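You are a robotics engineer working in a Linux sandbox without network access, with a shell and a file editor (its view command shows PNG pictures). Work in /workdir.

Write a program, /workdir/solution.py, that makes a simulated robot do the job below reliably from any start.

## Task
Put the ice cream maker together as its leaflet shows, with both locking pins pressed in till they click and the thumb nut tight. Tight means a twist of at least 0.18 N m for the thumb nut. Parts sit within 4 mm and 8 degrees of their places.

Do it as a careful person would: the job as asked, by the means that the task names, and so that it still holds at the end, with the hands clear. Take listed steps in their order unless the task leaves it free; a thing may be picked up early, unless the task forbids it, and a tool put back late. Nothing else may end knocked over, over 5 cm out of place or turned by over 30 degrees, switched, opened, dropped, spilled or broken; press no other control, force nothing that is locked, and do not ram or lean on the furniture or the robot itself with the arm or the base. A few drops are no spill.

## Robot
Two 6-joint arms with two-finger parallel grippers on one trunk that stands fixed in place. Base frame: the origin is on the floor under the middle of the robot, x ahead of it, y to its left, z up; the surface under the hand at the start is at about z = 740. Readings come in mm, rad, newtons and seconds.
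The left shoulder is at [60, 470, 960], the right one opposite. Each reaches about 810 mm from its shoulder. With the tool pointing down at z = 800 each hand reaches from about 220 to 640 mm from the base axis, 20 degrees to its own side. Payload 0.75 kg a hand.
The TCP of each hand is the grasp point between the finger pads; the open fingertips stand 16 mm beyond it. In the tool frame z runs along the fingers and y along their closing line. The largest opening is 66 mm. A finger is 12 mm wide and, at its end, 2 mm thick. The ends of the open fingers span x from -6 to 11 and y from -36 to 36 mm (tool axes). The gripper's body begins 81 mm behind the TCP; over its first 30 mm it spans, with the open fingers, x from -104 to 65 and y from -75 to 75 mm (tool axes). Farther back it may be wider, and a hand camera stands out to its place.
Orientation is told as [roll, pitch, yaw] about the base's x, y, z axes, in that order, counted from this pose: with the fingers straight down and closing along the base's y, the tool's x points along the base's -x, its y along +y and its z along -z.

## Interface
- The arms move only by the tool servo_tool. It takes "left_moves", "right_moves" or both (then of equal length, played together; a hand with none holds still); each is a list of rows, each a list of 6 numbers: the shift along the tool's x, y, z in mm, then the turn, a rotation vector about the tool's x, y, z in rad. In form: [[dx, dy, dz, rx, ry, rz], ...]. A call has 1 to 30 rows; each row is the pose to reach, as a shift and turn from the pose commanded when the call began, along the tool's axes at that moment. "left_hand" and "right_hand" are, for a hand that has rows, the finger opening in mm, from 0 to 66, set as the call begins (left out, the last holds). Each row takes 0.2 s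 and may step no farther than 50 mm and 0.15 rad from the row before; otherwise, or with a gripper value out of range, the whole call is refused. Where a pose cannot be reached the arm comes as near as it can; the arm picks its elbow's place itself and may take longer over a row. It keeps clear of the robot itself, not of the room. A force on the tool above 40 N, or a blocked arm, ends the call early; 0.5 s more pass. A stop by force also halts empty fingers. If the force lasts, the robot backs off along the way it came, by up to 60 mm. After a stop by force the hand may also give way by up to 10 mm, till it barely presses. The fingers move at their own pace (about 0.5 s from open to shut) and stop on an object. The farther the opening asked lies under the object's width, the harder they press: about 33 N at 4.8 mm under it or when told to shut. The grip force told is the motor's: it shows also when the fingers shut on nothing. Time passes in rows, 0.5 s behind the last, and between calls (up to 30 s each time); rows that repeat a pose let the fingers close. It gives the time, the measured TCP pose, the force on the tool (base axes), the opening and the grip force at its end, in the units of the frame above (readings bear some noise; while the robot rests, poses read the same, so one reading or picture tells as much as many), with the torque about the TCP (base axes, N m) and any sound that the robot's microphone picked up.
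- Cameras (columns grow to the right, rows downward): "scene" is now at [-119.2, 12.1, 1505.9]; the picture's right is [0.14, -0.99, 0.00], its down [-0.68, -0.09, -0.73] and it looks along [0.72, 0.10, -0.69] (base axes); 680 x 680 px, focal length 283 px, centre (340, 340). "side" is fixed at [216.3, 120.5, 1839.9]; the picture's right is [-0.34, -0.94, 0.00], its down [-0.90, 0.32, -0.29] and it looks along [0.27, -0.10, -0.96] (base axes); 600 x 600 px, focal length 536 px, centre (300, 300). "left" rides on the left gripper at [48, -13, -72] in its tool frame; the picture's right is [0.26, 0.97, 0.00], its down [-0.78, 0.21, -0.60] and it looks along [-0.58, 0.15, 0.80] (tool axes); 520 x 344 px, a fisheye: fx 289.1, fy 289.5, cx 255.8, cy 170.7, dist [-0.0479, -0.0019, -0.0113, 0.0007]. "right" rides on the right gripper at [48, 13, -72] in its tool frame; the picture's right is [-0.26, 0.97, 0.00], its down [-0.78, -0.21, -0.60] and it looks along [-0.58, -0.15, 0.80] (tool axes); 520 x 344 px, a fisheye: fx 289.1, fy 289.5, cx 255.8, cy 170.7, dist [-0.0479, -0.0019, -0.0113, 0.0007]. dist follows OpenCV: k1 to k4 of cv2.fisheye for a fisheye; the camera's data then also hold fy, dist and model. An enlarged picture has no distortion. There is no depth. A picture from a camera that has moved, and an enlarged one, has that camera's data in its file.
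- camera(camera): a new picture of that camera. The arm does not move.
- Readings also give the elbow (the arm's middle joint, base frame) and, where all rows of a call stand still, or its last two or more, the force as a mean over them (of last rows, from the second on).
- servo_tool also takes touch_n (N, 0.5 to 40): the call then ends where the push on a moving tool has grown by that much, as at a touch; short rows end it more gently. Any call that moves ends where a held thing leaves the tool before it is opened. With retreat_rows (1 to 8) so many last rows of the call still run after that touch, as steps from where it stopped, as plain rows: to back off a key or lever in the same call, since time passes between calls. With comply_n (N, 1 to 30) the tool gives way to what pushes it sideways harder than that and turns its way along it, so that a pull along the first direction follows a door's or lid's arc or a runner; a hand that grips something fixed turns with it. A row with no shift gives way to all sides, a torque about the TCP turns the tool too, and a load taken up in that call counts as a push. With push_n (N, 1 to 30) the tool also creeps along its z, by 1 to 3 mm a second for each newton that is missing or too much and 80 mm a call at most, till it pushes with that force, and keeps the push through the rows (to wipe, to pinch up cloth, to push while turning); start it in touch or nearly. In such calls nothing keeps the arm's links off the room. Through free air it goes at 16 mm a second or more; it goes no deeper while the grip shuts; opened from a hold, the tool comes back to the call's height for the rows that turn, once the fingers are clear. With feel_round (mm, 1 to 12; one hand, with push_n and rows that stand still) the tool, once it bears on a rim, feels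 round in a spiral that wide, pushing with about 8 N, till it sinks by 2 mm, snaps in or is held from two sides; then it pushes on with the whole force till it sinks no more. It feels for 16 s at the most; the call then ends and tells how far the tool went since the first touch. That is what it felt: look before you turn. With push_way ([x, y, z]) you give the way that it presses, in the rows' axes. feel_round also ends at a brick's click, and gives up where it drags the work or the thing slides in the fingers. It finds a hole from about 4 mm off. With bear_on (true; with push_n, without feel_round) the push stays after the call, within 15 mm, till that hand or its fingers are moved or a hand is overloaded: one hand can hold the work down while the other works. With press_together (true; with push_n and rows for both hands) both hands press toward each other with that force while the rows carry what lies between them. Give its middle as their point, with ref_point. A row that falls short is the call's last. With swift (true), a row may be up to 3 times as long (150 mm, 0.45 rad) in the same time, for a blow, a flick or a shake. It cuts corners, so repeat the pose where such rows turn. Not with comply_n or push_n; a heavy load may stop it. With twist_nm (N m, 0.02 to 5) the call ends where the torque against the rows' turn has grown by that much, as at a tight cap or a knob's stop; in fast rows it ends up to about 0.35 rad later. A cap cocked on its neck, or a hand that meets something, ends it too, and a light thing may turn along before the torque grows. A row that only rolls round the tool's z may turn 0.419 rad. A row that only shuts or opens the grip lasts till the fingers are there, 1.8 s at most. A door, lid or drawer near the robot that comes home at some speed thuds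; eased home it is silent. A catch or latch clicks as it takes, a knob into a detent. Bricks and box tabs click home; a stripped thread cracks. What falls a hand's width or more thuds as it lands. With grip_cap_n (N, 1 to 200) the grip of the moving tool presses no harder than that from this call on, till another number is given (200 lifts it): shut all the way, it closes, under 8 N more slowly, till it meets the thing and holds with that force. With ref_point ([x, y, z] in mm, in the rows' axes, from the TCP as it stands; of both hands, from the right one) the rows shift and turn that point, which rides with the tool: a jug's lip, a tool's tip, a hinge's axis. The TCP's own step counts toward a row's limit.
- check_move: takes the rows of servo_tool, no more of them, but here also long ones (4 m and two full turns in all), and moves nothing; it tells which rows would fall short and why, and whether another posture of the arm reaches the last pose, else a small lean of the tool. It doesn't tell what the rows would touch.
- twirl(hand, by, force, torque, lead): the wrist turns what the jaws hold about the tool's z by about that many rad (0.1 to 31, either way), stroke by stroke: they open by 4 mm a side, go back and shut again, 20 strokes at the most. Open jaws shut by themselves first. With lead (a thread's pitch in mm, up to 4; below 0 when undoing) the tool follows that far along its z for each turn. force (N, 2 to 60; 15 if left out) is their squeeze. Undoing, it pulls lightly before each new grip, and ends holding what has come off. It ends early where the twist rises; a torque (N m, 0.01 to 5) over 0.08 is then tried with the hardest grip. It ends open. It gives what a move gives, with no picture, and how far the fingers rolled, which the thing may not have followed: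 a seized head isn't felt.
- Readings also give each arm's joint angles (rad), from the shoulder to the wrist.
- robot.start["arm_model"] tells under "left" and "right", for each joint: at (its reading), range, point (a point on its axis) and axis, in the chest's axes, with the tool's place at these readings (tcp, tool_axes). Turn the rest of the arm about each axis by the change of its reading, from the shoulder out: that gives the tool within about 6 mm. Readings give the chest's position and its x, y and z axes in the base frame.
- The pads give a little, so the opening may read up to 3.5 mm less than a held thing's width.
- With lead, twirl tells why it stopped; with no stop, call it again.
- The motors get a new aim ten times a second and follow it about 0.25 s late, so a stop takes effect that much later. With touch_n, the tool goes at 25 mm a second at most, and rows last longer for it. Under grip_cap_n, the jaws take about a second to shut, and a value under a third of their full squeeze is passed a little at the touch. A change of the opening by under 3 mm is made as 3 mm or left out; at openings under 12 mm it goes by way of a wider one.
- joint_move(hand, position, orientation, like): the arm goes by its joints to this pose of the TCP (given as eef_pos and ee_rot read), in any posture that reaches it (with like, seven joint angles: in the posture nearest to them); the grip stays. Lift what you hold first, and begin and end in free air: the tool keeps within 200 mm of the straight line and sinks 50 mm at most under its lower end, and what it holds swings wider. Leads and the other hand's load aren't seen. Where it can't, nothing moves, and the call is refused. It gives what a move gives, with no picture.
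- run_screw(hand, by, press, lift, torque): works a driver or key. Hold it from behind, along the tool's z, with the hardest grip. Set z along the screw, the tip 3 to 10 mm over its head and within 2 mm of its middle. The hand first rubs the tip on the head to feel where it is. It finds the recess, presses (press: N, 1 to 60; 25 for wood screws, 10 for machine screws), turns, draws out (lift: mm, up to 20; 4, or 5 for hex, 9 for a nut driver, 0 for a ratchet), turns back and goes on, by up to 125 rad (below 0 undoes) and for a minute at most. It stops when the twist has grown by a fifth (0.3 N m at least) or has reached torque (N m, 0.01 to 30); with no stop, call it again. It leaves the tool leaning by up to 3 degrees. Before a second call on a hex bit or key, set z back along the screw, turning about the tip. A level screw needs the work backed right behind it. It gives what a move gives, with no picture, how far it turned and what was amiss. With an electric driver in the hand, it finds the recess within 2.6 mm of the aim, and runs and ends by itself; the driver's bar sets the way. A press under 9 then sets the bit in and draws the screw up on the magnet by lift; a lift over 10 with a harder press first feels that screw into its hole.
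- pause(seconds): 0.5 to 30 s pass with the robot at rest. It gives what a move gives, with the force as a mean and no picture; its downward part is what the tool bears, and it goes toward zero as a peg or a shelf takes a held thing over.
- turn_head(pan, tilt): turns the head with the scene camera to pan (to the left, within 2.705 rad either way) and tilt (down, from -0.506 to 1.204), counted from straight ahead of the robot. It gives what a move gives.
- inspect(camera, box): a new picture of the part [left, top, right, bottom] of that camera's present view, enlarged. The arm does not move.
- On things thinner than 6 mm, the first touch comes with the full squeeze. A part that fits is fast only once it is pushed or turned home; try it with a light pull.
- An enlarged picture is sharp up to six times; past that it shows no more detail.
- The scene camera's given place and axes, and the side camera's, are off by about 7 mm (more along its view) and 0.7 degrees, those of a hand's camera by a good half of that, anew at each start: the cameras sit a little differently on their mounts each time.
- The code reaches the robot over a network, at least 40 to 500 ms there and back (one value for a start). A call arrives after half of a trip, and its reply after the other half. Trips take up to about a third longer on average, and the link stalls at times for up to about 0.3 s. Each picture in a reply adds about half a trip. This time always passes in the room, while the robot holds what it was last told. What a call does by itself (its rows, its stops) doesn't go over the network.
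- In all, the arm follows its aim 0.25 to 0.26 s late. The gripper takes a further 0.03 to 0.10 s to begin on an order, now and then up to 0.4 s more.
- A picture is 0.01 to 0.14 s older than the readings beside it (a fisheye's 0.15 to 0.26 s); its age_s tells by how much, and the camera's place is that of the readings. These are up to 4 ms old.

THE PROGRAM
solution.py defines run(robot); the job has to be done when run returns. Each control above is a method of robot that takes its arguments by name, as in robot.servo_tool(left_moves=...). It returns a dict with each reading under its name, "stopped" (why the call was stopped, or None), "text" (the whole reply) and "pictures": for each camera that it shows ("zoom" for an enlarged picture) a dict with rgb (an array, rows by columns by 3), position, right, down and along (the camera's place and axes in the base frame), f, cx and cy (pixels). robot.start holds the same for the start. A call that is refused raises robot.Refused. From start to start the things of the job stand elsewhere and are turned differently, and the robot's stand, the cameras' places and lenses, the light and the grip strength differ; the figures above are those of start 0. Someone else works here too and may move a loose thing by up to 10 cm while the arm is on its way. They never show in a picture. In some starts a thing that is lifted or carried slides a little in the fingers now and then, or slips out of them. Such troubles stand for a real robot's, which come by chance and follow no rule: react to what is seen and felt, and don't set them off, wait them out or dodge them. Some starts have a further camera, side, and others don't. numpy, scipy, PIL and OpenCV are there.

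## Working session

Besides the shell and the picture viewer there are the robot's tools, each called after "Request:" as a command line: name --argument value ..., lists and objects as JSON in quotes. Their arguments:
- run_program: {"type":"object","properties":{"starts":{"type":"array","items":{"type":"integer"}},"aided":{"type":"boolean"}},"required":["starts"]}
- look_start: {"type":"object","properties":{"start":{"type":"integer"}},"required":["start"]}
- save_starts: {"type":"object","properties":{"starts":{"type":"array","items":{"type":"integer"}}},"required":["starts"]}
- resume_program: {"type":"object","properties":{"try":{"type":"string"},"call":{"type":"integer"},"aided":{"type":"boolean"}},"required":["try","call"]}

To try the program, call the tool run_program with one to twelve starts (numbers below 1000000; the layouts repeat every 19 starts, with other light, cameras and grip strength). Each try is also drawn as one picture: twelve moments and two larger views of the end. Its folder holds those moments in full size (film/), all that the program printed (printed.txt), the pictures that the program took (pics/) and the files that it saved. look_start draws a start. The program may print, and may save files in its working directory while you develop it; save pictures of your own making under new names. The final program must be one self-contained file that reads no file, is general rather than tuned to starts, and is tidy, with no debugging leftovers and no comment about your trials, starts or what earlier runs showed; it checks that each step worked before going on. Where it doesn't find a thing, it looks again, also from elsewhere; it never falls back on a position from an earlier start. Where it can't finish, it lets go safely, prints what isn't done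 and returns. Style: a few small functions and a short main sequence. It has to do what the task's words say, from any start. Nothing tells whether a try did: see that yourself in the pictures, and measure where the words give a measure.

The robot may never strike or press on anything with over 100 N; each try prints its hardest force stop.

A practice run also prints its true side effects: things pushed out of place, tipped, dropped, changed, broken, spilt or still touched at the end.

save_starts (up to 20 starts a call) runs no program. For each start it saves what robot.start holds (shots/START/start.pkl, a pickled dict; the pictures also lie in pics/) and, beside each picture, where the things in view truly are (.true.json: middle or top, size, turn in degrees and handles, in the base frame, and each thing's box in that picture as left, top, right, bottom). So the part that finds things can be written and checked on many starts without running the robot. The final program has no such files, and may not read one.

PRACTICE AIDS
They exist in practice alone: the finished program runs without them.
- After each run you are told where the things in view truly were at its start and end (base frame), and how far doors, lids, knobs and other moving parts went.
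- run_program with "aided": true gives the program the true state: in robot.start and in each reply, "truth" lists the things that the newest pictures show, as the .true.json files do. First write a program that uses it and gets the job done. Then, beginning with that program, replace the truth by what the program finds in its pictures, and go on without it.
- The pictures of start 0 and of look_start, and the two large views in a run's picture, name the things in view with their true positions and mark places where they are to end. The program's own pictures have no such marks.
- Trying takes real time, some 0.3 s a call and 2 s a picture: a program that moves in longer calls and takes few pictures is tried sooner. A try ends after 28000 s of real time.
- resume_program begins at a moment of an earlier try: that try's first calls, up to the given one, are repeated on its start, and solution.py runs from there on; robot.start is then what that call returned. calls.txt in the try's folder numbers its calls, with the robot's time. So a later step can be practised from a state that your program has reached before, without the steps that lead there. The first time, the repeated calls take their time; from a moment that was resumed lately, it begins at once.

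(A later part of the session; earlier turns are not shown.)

```bash
cd /workdir && cat src/c_pictures.py src/d_belief.py src/e_arm.py
```

```text
# ---------------------------------------------------------------- pictures

DIRECTIONS = 12


def ramp(value, start, end):
    return np.clip((value - start) / (end - start), 0, 1)


def peaks(image, width):
    """By how much things up to this many pixels wide stand out."""
    return cv2.morphologyEx(image, cv2.MORPH_TOPHAT, np.ones((width, width)))


def colour_maps(rgb):
    r, g, b = np.moveaxis(cv2.GaussianBlur(rgb.astype(np.float32) + 5, (0, 0), 1), 2, 0)
    return {"blue": ramp(b / r, 1.2, 1.6),
            "red": ramp(g / r, 0.66, 0.54) * ramp(b / g, 0.6, 0.8),
            "grey": ramp(b / r, 0.68, 0.82) * ramp(b / r, 1.6, 1.35),
            "black": ramp(r, 110, 80) * ramp(b / r, 0.6, 0.8) * ramp(g / r, 1.45, 1.25),
            "steel": ramp(peaks(np.minimum(b / r, 0.85), 25), 0.08, 0.22),
            "brass": ramp(peaks(-np.minimum(b / g, 0.7), 51), 0.08, 0.18) * ramp(b / g, 0.6, 0.5)}


def edge_distances(image):
    """For each direction, how far each pixel is from an edge that faces that way."""
    dx, dy = (cv2.Sobel(image, cv2.CV_32F, *order) / 8 for order in ((1, 0), (0, 1)))
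    facing = np.arctan2(2 * (dx * dy).sum(2), (dx * dx - dy * dy).sum(2)) / 2
    strength = 1000 * np.sqrt((dx * dx + dy * dy).sum(2))
    edges = cv2.Canny(*[(strength * f(facing)).astype(np.int16) for f in (np.cos, np.sin)], 130, 260, L2gradient=True)
    others = [(edges == 0) | (np.cos(2 * facing - angle) < np.cos(32 * DEG)) for angle in circle(DIRECTIONS)]
    return np.array([cv2.distanceTransform(other.astype(np.uint8), cv2.DIST_L2, 3) for other in others])


def given_pose(picture):
    pose = shift(*picture["position"])
    axes = np.transpose([picture["right"], picture["down"], picture["along"]])
    pose[:3, :3] = Rotation.from_matrix(axes).as_matrix()
    return pose


def outline(edges, poses):
    """Edge points and tangents as a camera sees them at these poses, and which face the camera."""
    point, tangent, face_a, face_b, radius = np.split(edges, [3, 6, 9, 12], 1)
    eye = inv(poses)[..., :3, 3]
    front_a, front_b = (eye @ face.T > (point * face).sum(1) for face in (face_a, face_b))
    rounded = radius[:, 0] > 0
    out = np.cross(tangent[rounded], eye[..., None, :] - point[rounded])
    near = np.minimum(radius[rounded] / norm(out, axis=-1, keepdims=True), 1)
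    out, toward = unit(out), unit(np.cross(out, tangent[rounded]))
    out *= np.sign((out * (face_a + face_b)[rounded]).sum(-1, keepdims=True))
    points = at(poses, point)
    points[..., rounded, :] += along(poses, (out * np.sqrt(1 - near ** 2) + toward * near) * radius[rounded])
    return points, along(poses, tangent), np.where(rounded, front_a != front_b, front_a | front_b)


def climb(score, poses, steps, rounds=6):
    """The best pose that a random search finds, from these poses on; steps draws changes."""
    for k in range(rounds):
        best = poses[np.argsort(-score(poses, 0.7 ** k))[:max(4, len(poses) // 30)]]
        changes = exp(steps(20 * len(best)) * 0.75 ** k)
        poses = np.concatenate([best, np.repeat(best, 20, 0) @ changes])
    scores = score(poses, 0.7 ** rounds)
    return poses[scores.argmax()], scores.max()


class View:
    """An enlarged picture. Points and poses in its methods are in the camera's own axes."""

    def __init__(self, picture, camera):
        self.camera, self.rgb = camera, picture["rgb"]
        self.focus, self.centre = picture["f"], np.array([picture["cx"], picture["cy"]]) - 0.5
        self.size = np.array(self.rgb.shape[1::-1])
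        self.image = cv2.GaussianBlur(np.sqrt(self.rgb.astype(np.float32) + 4), (0, 0), 1)
        self.distances, self.blockers = edge_distances(self.image), []

    @property
    def pose(self):
        return self.camera.pose

    def pixels(self, points):
        """Where points show, and whether that is within the picture."""
        pixels = points[..., :2] / np.maximum(points[..., 2:], 1) * self.focus + self.centre
        clipped = np.clip(pixels, 3, self.size - 4)
        return clipped, (clipped == pixels).all(-1) & (points[..., Z] > 15)

    def directions(self, points, tangents):
        depth = np.maximum(points[..., 2:], 1)
        return (tangents[..., :2] - points[..., :2] / depth * tangents[..., 2:]) * self.focus / depth

    def hidden(self, points, blockers):
        hidden = np.zeros(len(points), bool)
        for shape, pose in blockers:
            hidden |= shape.hides(inv(pose)[:3, 3], at(inv(pose), points))
        return hidden

    def visible_edges(self, shape, pose, blockers, most):
        """Edge rows that show, about 5 pixels apart or else thinned to the given number."""
        points, tangents, shown = outline(shape.edges, pose)
        crowding = shape.rank / (norm(self.directions(points, tangents), axis=1) * EDGE_STEP / 5 + 1e-9)
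        rows = np.flatnonzero(shown & (crowding < 1) & self.pixels(points)[1])
        rows = rows[np.argsort(crowding[rows])][:4 * most]
        points = points[rows]
        hidden = self.hidden(points, [(shape, pose)]) | self.hidden(points - 3 * unit(points), blockers)
        return shape.edges[rows[~hidden][:most]]

    def agreement(self, edges, poses, blur):
        """How well each edge point lies on an edge of the picture, whether it shows, and where."""
        points, tangents, shown = outline(edges, poses)
        pixels, inside = self.pixels(points)
        way = self.directions(points, tangents)
        facing = np.rint(np.arctan2(way[..., 0], -way[..., 1]) * DIRECTIONS / np.pi).astype(int) % DIRECTIONS
        column, row = np.moveaxis(np.rint(pixels).astype(int), -1, 0)
        return 1 / (1 + (self.distances[facing, row, column] / blur) ** 2), shown & inside, points

    def nearest_edges(self, pixels, normals, reach):
        """The offset along each normal to the likeliest edge, and a weight for it."""
        offsets = np.arange(-2 * np.ceil(reach) - 2, 2 * np.ceil(reach) + 3)
        profile = 0
        for side in (-2, 0, 2):
            grid = (pixels + side * normals[:, ::-1] * [-1, 1])[:, None] + offsets[:, None] * normals[:, None]
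            profile += cv2.remap(self.image, grid.astype(np.float32), None, cv2.INTER_LINEAR, None, cv2.BORDER_REPLICATE)
        slope, offsets = norm(profile[:, 2:] - profile[:, :-2], axis=2) / 6, offsets[2:-2]
        before, here, after = slope[:, :-2], slope[:, 1:-1], slope[:, 2:]
        weights = ((here >= before) & (here > after)) * here ** 2 / (here ** 2 + 0.2 ** 2)
        best = np.arange(len(pixels)), np.argmax(weights * np.exp(-0.5 * (offsets / reach) ** 2), 1)
        bend = np.minimum((before - 2 * here + after)[best], -1e-6)
        return offsets[best[1]] + np.clip(0.5 * (before - after)[best] / bend, -0.5, 0.5), weights[best]

    def search(self, edges, pose, cover):
        """The pose, likely under this covariance, at which the edges agree best with the picture."""
        def draw(count):
            return rng.multivariate_normal(np.zeros(6), cover, count, method="eigh", check_valid="ignore")

        def score(poses, scale):
            agree, shown, _ = self.agreement(edges, poses, max(1.5, blur * scale))
            changes = inv(pose) @ poses
            changes = np.c_[changes[:, :3, 3], Rotation.from_matrix(changes[:, :3, :3]).as_rotvec()]
            return (agree * shown).mean(1) - 0.006 * (changes @ sureness * changes).sum(1)

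        sureness = inv(cover)
        scatter = self.pixels(at(pose @ exp(draw(30)), edges[:, :3]))[0].std(0).mean()
        blur, count = np.clip(scatter / 3, 1.5, 8), int(np.clip(300 * scatter, 300, 4000))
        return climb(score, pose @ exp(1.3 * draw(count)), lambda n: 0.4 * draw(n))[0]

    def fit(self, shape, expected, cover, blockers):
        """A shape's pose near the expected one: pose, information matrix and vector, and quality.

        The quality is the share of its edge points that lie on edges; None if too few would show.
        """
        edges = self.visible_edges(shape, expected, blockers, 120)
        if len(edges) < 20:
            return expected, None, None, None
        pose = self.search(edges, expected, cover)
        for reach in (3, 2, 1.5, 1.5, 1.2):
            edges = self.visible_edges(shape, pose, blockers, 400) if reach >= 2 else edges
            if len(edges) < 15:
                return expected, None, None, 0
            points, tangents, _ = outline(edges, pose)
            normals = unit(self.directions(points, tangents))[:, ::-1] * [-1, 1]
            offsets, found = self.nearest_edges(self.pixels(points)[0], normals, reach)
            pull = np.c_[normals, -(normals * points[:, :2]).sum(1) / points[:, Z]] * self.focus / points[:, 2:]
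            slopes = np.c_[pull, np.cross(points, pull)] @ adjoint(pose)
            weights = found / (1 + (offsets / reach) ** 2) ** 2 / (0.6 + len(edges) / 150)
            matrix, vector, last = slopes.T * weights @ slopes, slopes.T @ (weights * offsets), pose
            pose = pose @ exp(np.linalg.solve(matrix + inv(cover), vector + inv(cover) @ log(inv(pose) @ expected)))
        tolerance = max(1.2, 0.3 * self.focus / norm(pose[:3, 3]))
        return last, matrix, vector, np.mean((found > 0.25) & (abs(offsets) < tolerance))


# ---------------------------------------------------------------- what is known

class Belief:
    """The joint covariance of all estimates."""

    def __init__(self):
        self.cover, self.estimates = np.zeros((0, 0)), []

    def enrol(self, estimate, deviations):
        old = len(self.cover)
        self.cover = np.pad(self.cover, (0, len(deviations)))
        self.cover[old:, old:] = np.diag(np.square(deviations))
        self.estimates.append(estimate)
        return slice(old, len(self.cover))

    def relation(self, body, camera):
        """A body's pose in another's axes, and how it changes with the estimates."""
        return inv(camera.pose) @ body.pose, adjoint(inv(body.pose)) @ (body.slopes() - camera.slopes())

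    def update(self, body, camera, seen, matrix, vector):
        """Takes in a measured pose of a body, given with its information matrix and vector."""
        centred = adjoint(shift(*body.shape.middle))
        model_error = centred @ np.diag(spread(0.1, 0.1) ** 2) @ centred.T
        matrix, vector = (np.linalg.solve(np.eye(6) + matrix @ model_error, x) for x in (matrix, vector))
        done = np.zeros(len(self.cover))
        for _ in range(3):
            expected, slopes = self.relation(body, camera)
            gain = self.cover @ slopes.T @ inv(np.eye(6) + matrix @ slopes @ self.cover @ slopes.T)
            step = gain @ (vector + matrix @ (slopes @ done - log(inv(seen) @ expected))) - done
            for estimate in self.estimates:
                estimate.correct(step[estimate.slot])
            done += step
        self.cover -= gain @ matrix @ slopes @ self.cover
        self.cover = (self.cover + self.cover.T) / 2


class Body:
    """A part, hand or camera, with an uncertain pose on its parent (None is the room)."""

    def __init__(self, belief, name, shape=None, parent=None, local=EYE, deviations=np.zeros(6)):
        self.belief, self.name, self.shape, self.parent, self.local = belief, name, shape, parent, local
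        self.slot = belief.enrol(self, deviations)

    @property
    def pose(self):
        return self.parent.pose @ self.local if self.parent else self.local

    def slopes(self):
        """How the pose changes with the estimates, in the room's axes."""
        slopes = self.parent.slopes() if self.parent else np.zeros((6, len(self.belief.cover)))
        slopes[:, self.slot] += adjoint(self.pose)
        return slopes

    def correct(self, change):
        self.local = self.local @ exp(change)

    def doubt(self, deviations, about=None):
        """The covariance of an unseen move that is given along the axes of the pose `about`."""
        mapping = np.eye(6) if about is None else adjoint(inv(self.pose) @ about)
        return mapping * np.square(deviations) @ mapping.T

    def loosen(self, deviations, about=None):
        self.belief.cover[self.slot, self.slot] += self.doubt(deviations, about)

    def fade(self, share):
        self.belief.cover[self.slot] *= share
        self.belief.cover[:, self.slot] *= share

    def put(self, pose, parent, deviations, about=None):
        """Starts afresh at this pose."""
        self.parent, self.local = parent, inv(parent.pose) @ pose if parent else pose
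        self.fade(0)
        self.loosen(deviations, about)

    def attach(self, parent):
        """From now on it moves with this parent."""
        pose, slopes = self.pose, self.slopes() - (parent.slopes() if parent else 0)
        mapping = np.eye(len(self.belief.cover))
        mapping[self.slot] = adjoint(inv(pose)) @ slopes
        self.belief.cover = mapping @ self.belief.cover @ mapping.T
        self.parent, self.local = parent, inv(parent.pose) @ pose if parent else pose


# ---------------------------------------------------------------- arms

UPPER, LOWER, WRIST, BEND = 305.85, 300, 199.8, 0.19596
LOWEST = np.array([-2.2, -1.7, 0.5, -2.3, 0.3, -2.95])
HIGHEST = np.array([2.2, 1.2, 2.8, 2.3, 2.1, 2.95])
DOWN = turn(Y, np.pi)
ROLL = np.eye(6)[5]
SAG = np.array([0, 0.02, 0.3, 0, 0, 0]) * DEG
LAGS = np.array([[-0.19, -0.2, -0.26, -0.2, -0.3, -0.2], [0.19, 1.8, 0.75, 0.3, 0.58, 0.33]]) * DEG
STIFFNESS = 1000 * np.array([300, 280, 550, 300, 400, 50])


def orientation(angles):
    return exp(np.r_[0, 0, 0, Rotation.from_euler("xyz", angles).as_rotvec()]) @ DOWN


def strain(joints):
    """A cost for joint angles near their limits, and a prohibitive one beyond them."""
    room = np.minimum(joints - LOWEST, HIGHEST - joints)
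    return (np.exp(-np.maximum(room, 0) / [0.1, 0.1, 0.25, 0.3, 0.2, 0.1]) + 100 * (room < 0)).sum(-1)


def line(start, end, step):
    """Poses on the straight way to the end, at most this far apart."""
    change = log(inv(start) @ end)
    count = int(max(norm(change[:3]), 250 * norm(change[3:])) / step) + 1
    return start @ exp(np.outer(np.arange(1, count + 1) / count, change))


class Arm:
    """One arm: its kinematics with the estimated errors of its joints, and its moves."""

    def __init__(self, robot, belief, name):
        self.robot, self.belief, self.name = robot, belief, name
        self.side = 1 if name == "left" else -1
        self.shoulder = shift(60, 470 * self.side, 960)
        self.errors = np.r_[np.zeros(6), SAG]
        self.slot = belief.enrol(self, np.array([1, 1, 1.5, 2, 2, 2.5, 0, 0.05, 0.1, 0.3, 0.3, 0]) * DEG)
        self.hand = Body(belief, name, PALM, self)
        self.fingers = [Body(belief, "finger", shape, self.hand) for shape in FINGERS]
        self.joints, self.lags = np.zeros(6), LAGS.copy()
        self.load, self.unloaded_lags, self.clicked = None, None, False
        self.read(robot.start)
        self.command = self.joints
        self.mount = inv(self.chain(self.joints)[-1]) @ given_pose(robot.start["pictures"][name])
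        self.camera = Body(belief, name, None, self.hand, self.mount, spread(3.5, 0.35))

    def chain(self, joints):
        """The poses of the six joints and of the tool."""
        base, lift, elbow, twist, wrist, roll = np.moveaxis(joints, -1, 0)
        poses = [self.shoulder @ turn(Z, base)]
        for step in (turn(Y, lift + BEND), shift(z=UPPER) @ turn(Y, elbow - BEND), shift(z=LOWER) @ turn(Z, twist),
                     turn(Y, wrist), turn(Z, roll), shift(z=WRIST)):
            poses.append(poses[-1] @ step)
        return np.array(poses)

    def solve(self, poses):
        """The joint angles for tool poses; those out of reach get a stretched elbow."""
        wrist = at(inv(self.shoulder) @ poses, [0, 0, -WRIST])
        x, y, z = np.moveaxis(wrist, -1, 0)
        elbow = np.arccos(np.clip((x * x + y * y + z * z - UPPER ** 2 - LOWER ** 2) / (2 * UPPER * LOWER), -1, 1))
        lift = np.arctan2(np.hypot(x, y), z) - np.arctan2(LOWER * np.sin(elbow), UPPER + LOWER * np.cos(elbow))
        base = np.arctan2(y, x)
        rest = turn(Y, -lift - elbow) @ turn(Z, -base) @ poses
        return np.stack([base, lift - BEND, elbow + BEND, np.arctan2(rest[..., Y, Z], rest[..., X, Z]),
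                         np.arccos(np.clip(rest[..., Z, Z], -1, 1)), np.arctan2(rest[..., Z, Y], -rest[..., Z, X])], -1)

    def axes(self, joints):
        """For each joint, the small change of the tool's pose that turning it makes."""
        poses = self.chain(joints)[:6]
        axes = poses[range(6), :3, [Z, Y, Y, Z, Y, Z]]
        return np.c_[np.cross(poses[:, :3, 3], axes), axes].T

    def torques(self, joints):
        """Roughly what the arm's weight puts on each joint, in N m."""
        poses, axes = self.chain(joints), self.axes(joints)
        masses = ((2, 0.8, poses[2, :3, 3]), (3, 0.6, poses[3, :3, 3]), (6, 0.65, at(poses[6], [0, 0, -105])))
        return sum(-0.00981 * kg * (np.arange(6) < carriers) * (axes[Z] + np.cross(axes[3:].T, place)[:, Z])
                   for carriers, kg, place in masses)

    def error(self, joints):
        return self.errors[:6] + self.errors[6:] * self.torques(joints)

    @property
    def pose(self):
        return self.chain(self.joints + self.error(self.joints))[-1]

    def slopes(self):
        slopes, axes = np.zeros((6, len(self.belief.cover))), self.axes(self.joints + self.error(self.joints))
        slopes[:, self.slot] = np.c_[axes, axes * self.torques(self.joints)]
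        return slopes

    def correct(self, change):
        self.errors = self.errors + change

    def read(self, reply):
        """Takes in the readings after a move. What the joints' errors leave unexplained changes with it."""
        joints = self.solve(shift(*reply[self.name + "_eef_pos"]) @ orientation(reply[self.name + "_ee_rot"]))
        share = np.exp(-norm(joints - self.joints) / 0.6 - 0.03)
        self.hand.local = exp(share * log(self.hand.local))
        self.hand.fade(share)
        self.hand.loosen(spread(0.7, 0.15) * np.sqrt(1 - share ** 2))
        self.joints, self.opening = joints, reply[self.name + "_gripper_width"]
        for side, finger in zip((-1, 1), self.fingers):
            finger.put(self.hand.pose @ shift(y=side * self.opening / 2), self.hand, spread(0.25, 0.1))

    def blockers(self):
        return [(body.shape, body.pose) for body in [self.hand] + self.fingers] + [(FOREARM, self.chain(self.joints)[3])]

    def subdivide(self, path, mm, rad):
        """The path of joint angles, filled in so that no step of the tool is over these."""
        tools, finer = self.chain(path)[-1], [path[0]]
        for start, end, step in zip(path, path[1:], inv(tools[:-1]) @ tools[1:]):
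            count = int(max(norm(step[:3, 3]) / mm, norm(log(step)[3:]) / rad, abs(end - start).max() / 0.2)) + 1
            finer.extend(np.linspace(start, end, count + 1)[1:])
        return path if len(finer) == len(path) else self.subdivide(np.array(finer), 1.1 * mm, 1.1 * rad)

    def call(self, control, **arguments):
        try:
            reply = getattr(self.robot, control)(**arguments)
        except self.robot.Refused as refusal:
            raise Trouble(f"the {self.name} arm refused: {refusal}")
        self.read(reply)
        self.clicked |= "snap" in str(reply.get("heard"))
        return reply

    def play(self, rows, command, **options):
        """Plays rows of the tool that end at these joint angles."""
        reply = self.call("servo_tool", **{self.name + "_moves": rows.tolist()}, **options)
        self.command = self.joints if reply["stopped"] else command
        if reply["stopped"]:
            raise Trouble(f"the {self.name} arm stopped: {reply['stopped']}")
        return reply

    def send(self, commands, opening=None):
        """Commands these joint angles in turn."""
        commands = self.subdivide(np.vstack([self.command, commands]), 40, 0.12)[1:]
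        options = {} if opening is None else {self.name + "_hand": float(opening)}
        while len(commands):
            rows = np.array([log(pose) for pose in inv(self.chain(self.command)[-1]) @ self.chain(commands[:30])[-1]])
            count = 1 + np.argmax(np.r_[norm(np.diff(rows[:, 3:], axis=0), axis=1), 1] > 0.149)
            reply, commands = self.play(rows[:count], commands[count - 1], **options), commands[count:]
        return reply

    def move(self, path, opening=None, learn=0.6):
        """Takes the joints along a path. Each is commanded ahead by the lag that friction gives it,
        and left slack at the end. In free air, a share of what they miss by is learnt as lag."""
        slack, half = self.lags.mean(0), (self.lags[0] - self.lags[1]) / 2
        reached, way, commands = self.joints, np.zeros(6), []
        for joints in path:
            moves = abs(joints - reached) > 0.03 * DEG
            way = np.where(moves, np.sign(joints - reached), way)
            if not commands and len(path) > 1:
                commands.append(reached - slack - way * half)
            reached = np.where(moves, joints, reached)
            commands.append(reached - slack - way * half)
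        reply = self.send(commands + commands[-1:] * 2 + [reached - slack], opening)
        if self.load and self.opening < 1:
            raise Trouble(f"the {self.load.name} has slipped out")
        shares = np.where([way > 0, way < 0], 1, 0.6) * abs(way)
        self.lags += learn * shares * np.clip(self.joints - reached, -2 * DEG, 2 * DEG)
        return reply

    def joints_for(self, pose):
        """The readings at which the hand truly has this pose."""
        joints = self.solve(pose @ inv(self.hand.local))
        return joints - self.error(joints)

    def go(self, pose, step=12, opening=None, learn=0.4):
        return self.move([self.joints_for(each) for each in line(self.hand.pose, pose, step)], opening, learn)

    def home_in(self, pose):
        """Goes to a pose again and again till the hand is near enough."""
        for limit in (1.8, 1.6, 1.8, 2.2, 2.6, 3.5):
            if norm((self.hand.pose - pose)[:3, 3]) < limit:
                return
            self.go(pose, 7, learn=0.5)
        raise Trouble(f"the {self.name} hand does not get to its place")

    def grip(self, opening):
        return self.send([self.command] * 3, opening)

    def roll(self, angle):
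        """Turns the last joint alone to this angle. Gives the twist against it at the end, in N m."""
        calls = 1 + int(abs(angle - self.command[5]) / 2.8)
        by = (angle - self.command[5]) / calls
        shares = np.r_[np.linspace(0, 1, 2 + int(abs(by) / 0.3))[1:], 1, 1]
        for _ in range(calls):
            reply = self.play(np.outer(shares, by * ROLL), self.command + by * ROLL)
        return -self.chain(self.joints)[-1][:3, Z] @ reply[self.name + "_ft_torque"]

    def press(self, end, tip):
        """Presses ever harder with a point of the hand, straight down towards the end pose, till something
        snaps in. Each joint is commanded beyond by what it gives way, so that nothing pushes sideways."""
        trim = np.zeros(6)
        for force in range(6, 64, 3):
            point = at(self.hand.pose, tip)
            aim = self.joints_for(shift(z=point[Z] - at(end, tip)[Z]) @ end)
            axes = self.axes(aim)
            gives = -force * (axes[Z] + np.cross(axes[3:].T, point)[:, Z]) / STIFFNESS
            trim += 0.5 * (aim - self.joints) * (force > 6)
            if not self.clicked:
                self.send([aim - self.lags.mean(0) + gives + trim] * 4)

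    def rest_pose(self):
        return shift(300, 560 * self.side, 1080) @ DOWN

    def parked(self):
        return norm((self.hand.pose - self.rest_pose())[:3, 3]) < 50

    def reset(self):
        """Goes to rest by the joints, which also makes the commanded pose known."""
        pose = self.rest_pose()
        self.call("joint_move", hand=self.name, position=pose[:3, 3].tolist(), orientation=[0, 0, 0])
        self.command, self.lags = self.solve(pose), LAGS.copy()
```

```bash
cd /workdir && cat src/f_bench.py
```

```text
# ---------------------------------------------------------------- finding things

GOOD_FIT = 0.5
FARTHEST = 685
PAD = shift(3, 0, 10)
LENS = [0.0007, -0.0113, -0.0019, -0.0479, 1]
WIDE = [100, 0, 420, 240]
UPRIGHT, FALLEN = [(0, 0)], [(0, 12), (90, 8)]
TILTS = {BAR: [(0, 3), (0, 15)], PIN: [(105, 6), (90, 10), (0, 8)], NUT: [(0, 2), (0, 25)]}
NAMES = {TUB: "tub", CAN: "can", PACK: "ice pack", DASHER: "dasher", LID: "lid", BAR: "cross bar", PIN: "locking pin",
         CRANK: "crank", NUT: "thumb nut", PACK_TRAY: "tray", CAN_TRAY: "tray"}
TRAYS = (PACK_TRAY, CAN_TRAY)
ON_TABLE = (TUB, *TRAYS)


def lift_of(shape):
    """How far over the table a shape's lowest point may lie."""
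    return 0 if shape in ON_TABLE else 16 if shape is BAR else 7


def resting_poses(shape, tilts, places):
    """Random poses of a shape with its middle over these places; each tilt is a mean and a deviation in degrees."""
    mean, deviation = np.transpose(tilts)[:, rng.integers(len(tilts), size=1000)]
    yaw, spin = rng.uniform(-np.pi, np.pi, 1000), rng.choice(circle(4), 1000)
    poses = turn(Z, yaw) @ turn(X, rng.normal(mean, deviation) * DEG) @ turn(Z, spin) @ shift(*-shape.middle)
    poses[:, Z, 3] -= at(poses, shape.skin)[..., Z].min(1)
    poses = np.resize(poses, (len(places), 4, 4))
    poses[:, :3, 3] += np.c_[places, TABLE + rng.uniform(-1, lift_of(shape) + 1, len(places))]
    return poses


class Evidence:
    """What one view tells for or against poses of a shape, leaving out what known things cover."""

    def __init__(self, view, shape, known):
        self.view, self.shape, self.into_view = view, shape, inv(view.pose)
        self.edges = shape.edges[np.argsort(shape.rank)[:150]]
        self.blockers = view.blockers + [(part.shape, self.into_view @ part.pose) for part in known]
        grid = np.mgrid[2:view.size[Y]:4, 2:view.size[X]:4][::-1]
        rays = np.c_[(grid.reshape(2, -1).T - view.centre) / view.focus, np.ones(grid[0].size)]
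        reach = (view.pose[Z, 3] - TABLE - 13) / np.maximum(-along(view.pose, rays)[:, 2:], 0.1)
        covers = [blocker for blocker in self.blockers if blocker[0] not in TRAYS]
        covered = view.hidden(rays * reach, covers).reshape(grid[0].shape)
        self.free = cv2.dilate(cv2.resize(covered.astype(np.uint8), view.size), np.ones((5, 5))) == 0
        self.clutter = cv2.blur((1 / (1 + (view.distances / 2) ** 2)).mean(0), (41, 41))
        if shape.colour:
            colour = colour_maps(view.rgb)[shape.colour] * self.free
            size = int(3 * shape.radius * view.focus / np.median(reach))
            self.colour = colour - cv2.blur(colour, (size, size))

    def lookup(self, points):
        pixels, inside = self.view.pixels(points)
        column, row = np.moveaxis(np.rint(pixels).astype(int), -1, 0)
        return (row, column), inside & self.free[row, column]

    def of_colour(self, poses):
        if not self.shape.colour:
            return 0
        where, free = self.lookup(at(self.into_view @ poses, self.shape.spots))
        return ((self.colour[where] - 0.3) * free).mean(1)

    def of_edges(self, poses, blur, count=150):
        agree, shown, points = self.view.agreement(self.edges[:count], self.into_view @ poses, blur)
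        where, free = self.lookup(points)
        chance = 0.15 + self.clutter[where] * np.sqrt(blur / 2)
        return ((agree - chance) * shown * free).sum(1) / np.maximum(shown.sum(1), 0.4 * count)

    def of_fit(self, pose):
        """Up to 1 if the shape fits here, and below 0 if it does not; less if little of it shows."""
        pose = self.into_view @ pose
        quality = self.view.fit(self.shape, pose, np.diag(spread(1.5, 2) ** 2), self.blockers)[-1]
        if quality is None:
            return 0
        shown = self.lookup(outline(self.edges, pose)[0])[1].mean()
        return (quality - 0.55) / 0.45 * min(1, 0.2 + 1.3 * shown)


def detect(views, shape, tilts, known):
    """The pose of a shape that these views speak for most, and how much they do."""
    evidence = [Evidence(view, shape, known) for view in views]
    lift, swing = lift_of(shape), 180 / shape.radius
    step = spread([4, 4, 3], [swing * (tilts != UPRIGHT)] * 2 + [swing])

    def likeliest(places, count):
        poses = resting_poses(shape, tilts, places)
        hints = sum(each.of_colour(poses) if shape.colour else each.of_edges(poses, 10, 30) for each in evidence)
        return poses[np.argsort(-hints)[:count]]

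    def score(poses, scale):
        middles, lowest = at(poses, shape.middle), at(poses, shape.skin[::5])[..., Z].min(1)
        clash = sum(np.maximum(0, 2 - part.shape.distance(at(inv(part.pose), middles))) for part in known)
        clash += np.maximum(0, middles[:, X] - FARTHEST)
        clash += np.maximum(0, abs(lowest - TABLE - lift / 2) - lift / 2 - (10 if shape in ON_TABLE + (PIN,) else 3))
        return sum(0.6 * each.of_colour(poses) + each.of_edges(poses, max(2, 8 * scale)) for each in evidence) - 0.05 * clash

    def steps(count):
        return rng.normal(size=(count, 6)) * step @ adjoint(shift(*shape.middle)).T

    places = rng.uniform([180, -620], [FARTHEST, 620], (100000, 2))
    seen = [view.pixels(at(inv(view.pose), np.c_[places, np.full(len(places), TABLE)]))[1] for view in views]
    places = at(likeliest(places[np.any(seen, 0)], 5000), shape.middle)[:, :2]
    results = []
    while len(places) and len(results) < 8 and not any(support > 0.4 * len(views) for _, support in results):
        pose, value = climb(score, likeliest(rng.normal(places[0], 12, (12000, 2)), 1500), steps, 8)
        results.append((pose, (value + sum(each.of_fit(pose) for each in evidence)) / 2))
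        places = places[norm(places - places[0], axis=1) > 25]
    return max(results, key=lambda result: result[1])


# ---------------------------------------------------------------- the work place

ROOM = Shape([block([0, -900, 600], [1000, 900, TABLE], lines="", grain=2000),
              block([-300, -600, 600], [165, 600, 835], lines="", grain=2000),
              block([725, -330, 600], [1000, 330, 1005], lines="", grain=2000)])
BASE = Shape([tube(75, -130, 60, lines="")])
RAISE = np.array([0, -1, 0, 0, 0.8, 0])


def gripper_points(opening):
    """Points on the gripper, and the room to leave round each: the more, the farther from the tips."""
    points = np.vstack([PALM.skin] + [finger.skin + [0, side * opening / 2, 0] for side, finger in zip((-1, 1), FINGERS)])
    return points, 0.07 * (TIP[0] - points[:, Z])


class Bench:
    """The robot and the things in front of it."""

    def __init__(self, robot):
        self.robot, self.belief, self.parts = robot, Belief(), []
        self.locked, self.missed, self.last_seen = [], [], {}
        self.arms = [Arm(robot, self.belief, name) for name in ("left", "right")]
        self.scene = Body(self.belief, "scene", None, None, given_pose(robot.start["pictures"]["scene"]), spread(7, 0.7))

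    @property
    def tub(self):
        return self.parts[0]

    def loose(self, *shapes):
        return [part for part in self.parts if part.shape in shapes and part.parent is None]

    def fitted(self, shape):
        return [part for part in self.parts if part.shape is shape and part.parent in self.parts]

    def forget(self, part):
        self.parts.remove(part)
        self.last_seen[part.shape] = np.r_[part.pose[:2, 3], TABLE]

    def tilts(self, shape):
        """How a part may lean; one that has been lost may have fallen over."""
        return TILTS.get(shape, UPRIGHT) + FALLEN * (shape in self.last_seen)

    def window(self, camera, points):
        """The box in a camera's picture that holds these points."""
        lens, points = self.robot.start["pictures"][camera.name], at(inv(camera.pose), points)
        angle = np.arctan2(norm(points[:, :2], axis=1), points[:, Z]).clip(0, 1.2)
        radius = angle * np.polyval(LENS, angle ** 2) if "dist" in lens else np.tan(angle)
        pixels = unit(points[:, :2]) * radius[:, None] * lens["f"] + [lens["cx"], lens["cy"]]
        size = np.array(lens["rgb"].shape[1::-1])
        half = np.clip(np.ptp(pixels, axis=0).max() / 2 + 5, size[X] / 12, 125 if "dist" in lens else 300)
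        middle = np.clip((pixels.min(0) + pixels.max(0)) / 2, half, size - half)
        return np.r_[middle - half, middle + half].astype(int).tolist()

    def look(self, camera, points=None, keep=False):
        """A view of these points, or a wide one. One to keep stays of use after the camera has moved."""
        box = WIDE if points is None else self.window(camera, points)
        picture = self.robot.inspect(camera=camera.name, box=box)["pictures"]["zoom"]
        for arm in self.arms:
            if camera is arm.camera:
                arm.joints = arm.solve(given_pose(picture) @ inv(arm.mount))
        if keep:
            camera = Body(self.belief, camera.name, parent=camera)
            camera.attach(None)
        view = View(picture, camera)
        view.blockers = [(shape, inv(view.pose) @ pose) for arm in self.arms for shape, pose in arm.blockers()
                         if shape in FINGERS or arm.name != camera.name]
        return view

    def track(self, view, body, slip=None):
        """Corrects the estimates by where the view shows a body. Gives the quality of the fit.

        A slip is an unseen move, as for Body.loosen, that is allowed for if it explains the view better.
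        """
        expected, slopes = self.belief.relation(body, view.camera)
        cover = slopes @ self.belief.cover @ slopes.T + np.diag(spread(0.2, 0.2) ** 2)
        others = [(part.shape, inv(view.pose) @ part.pose) for part in self.parts if part is not body]
        others += [blocker for blocker in view.blockers if blocker[0] is not body.shape]
        *fit, quality = view.fit(body.shape, expected, cover, others)
        if slip and quality is not None and quality < 0.8:
            *wider, better = view.fit(body.shape, expected, cover + body.doubt(*slip), others)
            if better > max(quality + 0.12, GOOD_FIT + 0.1):
                fit, quality = wider, better
                body.loosen(*slip)
        if quality and quality > GOOD_FIT:
            self.belief.update(body, view.camera, *fit)
        return quality

    def slip(self, part):
        """How a part may move unseen: in the fingers, on the table, or where it sits."""
        for arm in self.arms:
            if part is arm.load:
                return spread([4, 1, 4], [2, 8, 2]), arm.hand.pose @ PAD
        if part.shape in ON_TABLE:
            return spread([8, 8, 0], [0, 0, 4]), part.pose
        if part.shape is DASHER and self.fitted(BAR):
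            return spread(1, [0.2, 0.2, 8]), part.pose
        return spread(3, [3, 3, 8]), shift(*at(part.pose, part.shape.middle))

    def watch(self, cameras, parts, points, doubt=0.1):
        """Looks at these points and corrects the parts' poses. Gives each part's best fit."""
        slips = [self.slip(part) for part in parts]
        for part, (deviations, about) in zip(parts, slips):
            part.loosen((0.1 if part.shape in ON_TABLE else doubt) * deviations, about)
        views = [self.look(camera, points) for camera in cameras]
        return np.max([[self.track(view, *each) or 0 for each in zip(parts, slips)] for view in views], 0)

    def find(self, shape, views):
        """Adds a part of this shape that the views show and that is not known yet; None if there is none."""
        pose, support = detect(views, shape, self.tilts(shape), self.parts)
        if support < 0.15 * len(views) + (0 if shape in ON_TABLE else 0.1):
            return None
        part = Body(self.belief, NAMES[shape], shape)
        self.lay(part, pose)
        self.parts.append(part)
        for view in views:
            self.track(view, part)
        return part

    def square_up(self, tray, views):
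        """Turns a tray by the quarter turns that suit the views best."""
        evidence = [Evidence(view, tray.shape, [part for part in self.parts if part is not tray]) for view in views]
        best = np.argmax([sum(each.of_fit(pose) for each in evidence) for pose in tray.pose @ SQUARE])
        if best:
            self.lay(tray, tray.pose @ SQUARE[best])
            for view in views:
                self.track(view, tray)

    def relocate(self, thing):
        """Finds the tub or a tray anew if it is no longer where it was."""
        view = self.look(self.scene, around(at(thing.pose, thing.shape.middle), 240))
        if (self.track(view, thing, self.slip(thing)) or 1) < GOOD_FIT:
            others = [part for part in self.loose(*NAMES) if part is not thing]
            pose, support = detect([view], thing.shape, UPRIGHT, others)
            if support > 0.25:
                self.lay(thing, min(pose @ ENDS[:1 + (thing is self.tub)], key=lambda each: norm(each - thing.pose)))
                self.track(view, thing)

    def lay(self, part, pose):
        """Takes a part to lie at about this pose."""
        tilt = 0.2 if self.tilts(part.shape) == UPRIGHT else 8
        if part.shape in ON_TABLE:
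            pose = shift(*pose[:2, 3], TABLE) @ turn(Z, heading_of(pose))
        deviations = spread([10, 10, 0.3] if part.shape in ON_TABLE else 4, [tilt, tilt, 4])
        part.put(pose, None, deviations, shift(*at(pose, part.shape.middle)))

    def clearance(self, poses, points, margins, skip=None):
        """For each pose, the least room that these points have, riding on it, beyond their margins."""
        points = at(poses, points)
        room = ROOM.distance(points)
        things = [(part.shape, part.pose) for part in self.parts if part is not skip]
        for shape, pose in things + [(BASE, arm.shoulder) for arm in self.arms]:
            local = at(inv(pose), points)
            near = ((local > shape.low - 25) & (local < shape.high + 25)).all(-1)
            room[near] = np.minimum(room[near], shape.distance(local[near]))
        return (room - margins).min(-1)

    def travel(self, arm, pose, opening=None):
        """Takes the hand to a pose by the joints, raised on the way as far as need be."""
        points, margins = gripper_points(max(arm.opening, opening or 0))
        if arm.load:
            points = np.vstack([points, at(arm.load.local, arm.load.shape.skin)])
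            margins = np.r_[margins, np.zeros(len(arm.load.shape.skin))]
        start, end, best = arm.joints, arm.joints_for(pose), (np.inf, None)
        for up, down in sorted(itertools.product((0, 0.1, 0.2, 0.35, 0.55), repeat=2), key=sum):
            if up + down >= best[0]:
                break
            path = arm.subdivide(np.array([start, start + up * RAISE, end + down * RAISE, end]), 36, 0.11)
            hands = arm.chain(np.array([(path[:-1] + path[1:]) / 2, path[1:]]) + arm.error(end))[-1].reshape(-1, 4, 4)
            wanted = np.min([norm(hands[:, :3, 3] - place[:3, 3], axis=1) for place in (arm.hand.pose, pose)], 0) / 4
            lack = np.maximum(0, np.minimum(wanted, 18) - self.clearance(hands, points, margins, arm.load))
            best = min(best, (up + down + 0.1 * lack.max(), path[1:]), key=lambda option: option[0])
        arm.move(best[1], opening, 0.7)

    def park(self, arm):
        if not arm.parked():
            self.travel(arm, arm.rest_pose())

    def make_way(self, working):
        for arm in self.arms:
            if arm is not working:
                self.park(arm)

    def nearest_arm(self, pose):
        return min(self.arms, key=lambda arm: apart(pose, arm.shoulder))

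    def survey(self, arm, target, heading, distance):
        """A wide view of a point from as straight above as the arm can, the hand turned to this heading."""
        poses = exp(rng.normal(size=(3000, 6)) * spread(0, [22, 22, 6])) @ turn(Z, heading) @ DOWN
        rays = along(poses @ arm.mount, unit(np.array([0, -0.3, 1])))
        poses[:, :3, 3] = target - distance * rays - at(poses, arm.mount[:3, 3])
        costs = strain(arm.solve(poses)) + 4 * rays[:, Z] + np.maximum(0, 985 - poses[:, Z, 3]) / 5
        self.travel(arm, poses[np.argmin(costs + np.maximum(0, poses[:, X, 3] - 580) / 10)], 66)
        view = self.look(arm.camera, keep=True)
        for thing in self.loose(*ON_TABLE):
            self.track(view, thing)
        return view
```

```bash
cd /workdir && cat src/g_steps.py
```

```text
# ---------------------------------------------------------------- taking hold

STAND_OFF = 50
FINGERTIPS = np.vstack([finger.skin[finger.skin[:, Z] > 3] + [0, side / 100, 0] for side, finger in zip((-1, 1), FINGERS)])
ROUND, SQUARE = turn(Z, circle(24)), turn(Z, circle(4))


class Grasp:
    """A way to hold a part: the hand's pose on it, its width there, the play for the open fingers, a cost."""

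    def __init__(self, pose, width, play, cost):
        self.pose, self.width, self.opening, self.cost = pose, width, min(66, width + 2 * play), cost


def grasps(point, width, yaws, pitches=range(-56, 57, 8), plays=(8, 4), cost=0, pad=PAD):
    """The grasps at a point, turned about the part's axis and leaning about the closing line."""
    return [Grasp(turn(Z, yaw) @ shift(*point) @ turn(Y, pitch * DEG) @ turn(Z, flip) @ DOWN @ inv(pad),
                  width, play, cost + 2 * (pitch / max(pitches)) ** 2 + 2 / play)
            for yaw in yaws for pitch in pitches for flip in circle(2) for play in plays]


GRASPS = {
    TUB: grasps([HOLE_X, 0, 143], 47.5, circle(2), plays=[9]),
    CAN: grasps([0, 34.8, 100], 2.4, circle(24), plays=[8]),
    PACK: grasps([0, 0, 114], 20, [0]) + grasps([0, 0, 112], 46, [np.pi / 2], cost=0.5),
    DASHER: grasps([0, 0, 132], 11.6, circle(24) / 2, plays=[9]),
    LID: grasps([0, 0, 17.5], 29.5, circle(12) / 2, plays=[8]),
    BAR: grasps([0, 0, 8.5], 34.8, [0]),
    PIN: grasps([0, 0, 33.5], 20.4, circle(24) / 2, range(-90, 91, 10), (5, 2.5), -0.5, shift(3.5, 0, 11)),
    CRANK: grasps([8, 0, 8.5], 19.4, [0]),
    NUT: grasps([0, 0, 11], 26.4, circle(24) / 2, range(-48, 49, 8), (7, 3.5), pad=shift(1.5, 0, 10)),
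}
BY_FACES = shift(11, 0, 34) @ turn(X, np.pi / 2) @ turn(Y, -np.pi / 2) @ ENDS @ inv(PAD)
RACK_PICKS = [Grasp(turn(Z, lean * DEG) @ pose, 15.5, 3.2, lean ** 2 / 50) for lean in range(-10, 11, 5) for pose in BY_FACES]
PIN_PICKS = [Grasp(each @ pose, 15.5, 1.5, 6) for each in ROUND for pose in BY_FACES]
for height in (7, 13, 19):
    PIN_PICKS += grasps([0, 0, height], 8, circle(24) / 2, (-100, -80, 80, 100), [5], 0, shift(4, 0, 12.5))
PRESSES = [Grasp(each @ shift(z=42) @ turn(Y, pitch * DEG) @ DOWN @ shift(-TIP[2 if pitch < 0 else 1], 0, -TIP[0]),
                 0, 0, (pitch / 15) ** 2) for each in ROUND for pitch in (-25, -15, 15, 25)]
FORKS = [Grasp(shift(57.4, 0, 32) @ turn(Z, yaw * DEG) @ turn(Y, 80 * DEG) @ each @ DOWN @ inv(PAD), 22.4, 8, (yaw / 40) ** 2)
         for yaw in range(-40, 41, 10) for each in ENDS]


def fingertips(openings):
    return FINGERTIPS + np.sign(FINGERTIPS) * [0, 0.5, 0] * openings[..., None, None]


def tightness(room):
    """A cost for little room."""
    return 2 * np.exp(-np.maximum(room, 0) / 2) + 5 * np.maximum(-room, 0)


def reach_costs(arm, hands, rise):
    """What it costs the arm to bring the hand to these poses along its axis, and up or down by rise."""
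    poses = hands, hands @ shift(z=-STAND_OFF), shift(z=rise) @ hands
    return np.max([strain(arm.solve(each) - arm.errors[:6]) for each in poses], 0)


def room_cost(bench, hand, opening, rise, skip):
    poses = np.array([hand, hand @ shift(z=-12), hand @ shift(z=-30), shift(z=rise) @ hand])
    return tightness(bench.clearance(poses, *gripper_points(opening), skip).min())


class Plan:
    """The cheapest grasp of a part and goal pose for it, and their cost. Grasps like failed ones cost more."""

    def __init__(self, bench, arm, part, goals, rise, options=None):
        options = options or GRASPS[part.shape]
        poses = np.array([grasp.pose for grasp in options])
        takes, puts = part.pose @ poses, goals[:, None] @ poses
        costs = reach_costs(arm, takes, min(rise, 40)) + [grasp.cost for grasp in options]
        costs += 8 * np.maximum(0, -(poses @ arm.mount)[:, Z, Z] - 0.82)
        costs += sum(4 * (norm(at(takes - missed, [0, 0, -40]), axis=1) < 12) for missed in bench.missed)
        costs = costs + reach_costs(arm, puts, rise) + 0.05 * abs(arm.solve(puts)[..., 5] - arm.solve(takes)[:, 5])
        opened, shut = fingertips(np.array([[grasp.opening, grasp.width] for grasp in options]).T)
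        tips = tightness(np.minimum(bench.clearance(takes, opened, 0), bench.clearance(takes, shut, 0, part)))
        costs, checked, self.cost, self.arm, self.part = costs + tips, set(), np.inf, arm, part
        for _ in range(1200):
            goal, k = np.unravel_index(costs.argmin(), costs.shape)
            if costs[goal, k] > 0.9 * self.cost:
                break
            if k not in checked:
                checked.add(k)
                costs[:, k] += max(0, room_cost(bench, takes[k], options[k].opening, min(rise, 40), None) - tips[k])
            if costs[goal, k] < self.cost:
                cost = costs[goal, k] + room_cost(bench, puts[goal, k], options[k].width + 8, rise, part)
                if cost < self.cost:
                    self.cost, self.grasp, self.goal = cost, options[k], goals[goal]
                costs[goal, k] = np.inf

    def hand_at(self, distance):
        return self.part.pose @ self.grasp.pose @ shift(z=-distance)


def cheapest(plans):
    plan = min(plans, key=lambda plan: plan.cost)
    if plan.cost > 100:
        raise Trouble(f"the {plan.part.name} is out of reach")
    return plan


def sight(bench, plan, radius):
    """Makes sure that the hand's camera shows the part about where it is thought to be."""
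    part = plan.part
    points = np.r_[at(part.pose, part.shape.skin), around(at(part.pose, part.shape.middle), radius)]
    landmarks = [thing for thing in bench.loose(*ON_TABLE) if thing is not part and apart(thing.pose, part.pose) < 180]
    if bench.watch([plan.arm.camera], landmarks + [part], points, 0.25)[-1] < GOOD_FIT:
        if part.shape not in ON_TABLE and part.parent is None:
            bench.forget(part)
        raise Trouble(f"the {part.name} is not where it was")


def stand_off(bench, plan):
    """Brings the open hand before a part and looks at it. Tells whether it was close to where it was expected."""
    bench.make_way(plan.arm)
    hand = plan.hand_at(STAND_OFF)
    bench.travel(plan.arm, hand, plan.grasp.opening)
    expected = at(plan.part.pose, plan.part.shape.skin)
    sight(bench, plan, 45)
    return norm(at(plan.part.pose, plan.part.shape.skin) - expected, axis=1).max() < 5


def close_in(bench, plan):
    """Brings the open fingers round the part."""
    arm = plan.arm
    arm.go(plan.hand_at(22))
    sight(bench, plan, 30)
    bench.missed.append(plan.hand_at(0))
    arm.home_in(plan.hand_at(0))


def clasp(plan):
    """Closes the hand on the part."""
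    arm, part = plan.arm, plan.part
    arm.grip(0)
    if arm.opening < 1 or abs(arm.opening - plan.grasp.width) > 2.5:
        raise Trouble(f"the {part.name} is not well in the hand")
    part.attach(arm.hand)
    part.loosen(spread(1.5, 3), arm.hand.pose @ PAD)
    arm.load, arm.unloaded_lags = part, arm.lags.copy()


def take(bench, plan):
    close_in(bench, plan)
    clasp(plan)
    bench.missed.pop()


def withdraw(arm):
    """Opens the hand a little and draws it back."""
    arm.go(arm.hand.pose, opening=min(66, arm.opening + 10), learn=0)
    arm.go(arm.hand.pose @ shift(z=-STAND_OFF))


def let_go(arm, parent):
    """What the hand held now rests on the parent."""
    part, arm.load, arm.lags = arm.load, None, arm.unloaded_lags
    part.attach(parent)
    withdraw(arm)


# ---------------------------------------------------------------- fitting in

class Insertion:
    """Brings a part straight down to its seat, a pose on a base."""

    def __init__(self, bench, arm, part, base, goal):
        self.bench, self.arm, self.part, self.base = bench, arm, part, base
        self.seat, self.offset = inv(base.pose) @ goal, EYE

    def hand_at(self, height):
        return self.base.pose @ shift(z=height) @ self.offset @ self.seat @ inv(self.part.local)

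    def miss(self):
        """How far the part is from its aim: sideways and in height."""
        x, y, z = (inv(self.base.pose @ self.offset @ self.seat) @ self.part.pose)[:3, 3]
        return np.hypot(x, y), z

    def look(self, doubt=0.1):
        parts = list(dict.fromkeys([self.bench.tub, self.base, self.part]))
        points = np.r_[at(self.part.pose, self.part.shape.skin), around(self.part.pose[:3, 3], 55)]
        fits = self.bench.watch([self.arm.camera, self.bench.scene], parts, points, doubt)
        if fits[0] < GOOD_FIT:
            raise Trouble("the tub is not where it was")
        if fits[-1] < GOOD_FIT:
            if self.part is not self.arm.load:
                self.bench.forget(self.part)
            raise Trouble(f"the {self.part.name} is not where it should be")

    def hover(self, height):
        self.bench.travel(self.arm, self.hand_at(height))
        self.look(0.3)

    def aim(self, height, play):
        for _ in range(5):
            if self.miss()[0] < play and abs(self.miss()[1] - height) < 2.5:
                break
            self.arm.go(self.hand_at(height), 8)

    def sink(self, end, push=5.5):
        """Goes down in short steps, unless the part bears on something. Tells whether it got to this height."""
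        height = self.miss()[1]
        while end < self.miss()[1] < height + push:
            height -= 3
            self.arm.go(self.hand_at(height), learn=0)
        return self.miss()[1] <= end

    def enter(self, gate, play, depth=4):
        """Gets the part past a height at which it meets a rim, trying round the aim if it bears there."""
        for attempt in range(12):
            if attempt or self.miss()[1] > gate + 8:
                self.arm.go(self.hand_at(gate + 6), 8)
                self.look()
            if attempt > 1:
                self.offset = shift(*at(turn(Z, 2.4 * attempt), [0.5 * np.sqrt(attempt - 1), 0, 0]))
            self.aim(gate + 4, play)
            if self.sink(gate - depth):
                return
        raise Trouble(f"the {self.part.name} does not go in")

    def settle(self, proud=0):
        """Lowers the part till it rests, lets go, and makes sure that it sits on its seat or this much over it."""
        if self.miss()[1] > 8:
            self.arm.go(self.hand_at(5), 5, learn=0)
        self.sink(-4, 4)
        let_go(self.arm, self.base)
        self.offset = EYE
        self.look(0.4)
        sideways, height = self.miss()
        if sideways > 3.5 + proud / 3 or height > 3.5 + proud or self.part.pose[Z, Z] < np.cos(12 * DEG):
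            self.part.attach(None)
            raise Trouble(f"the {self.part.name} does not sit in its place")
```

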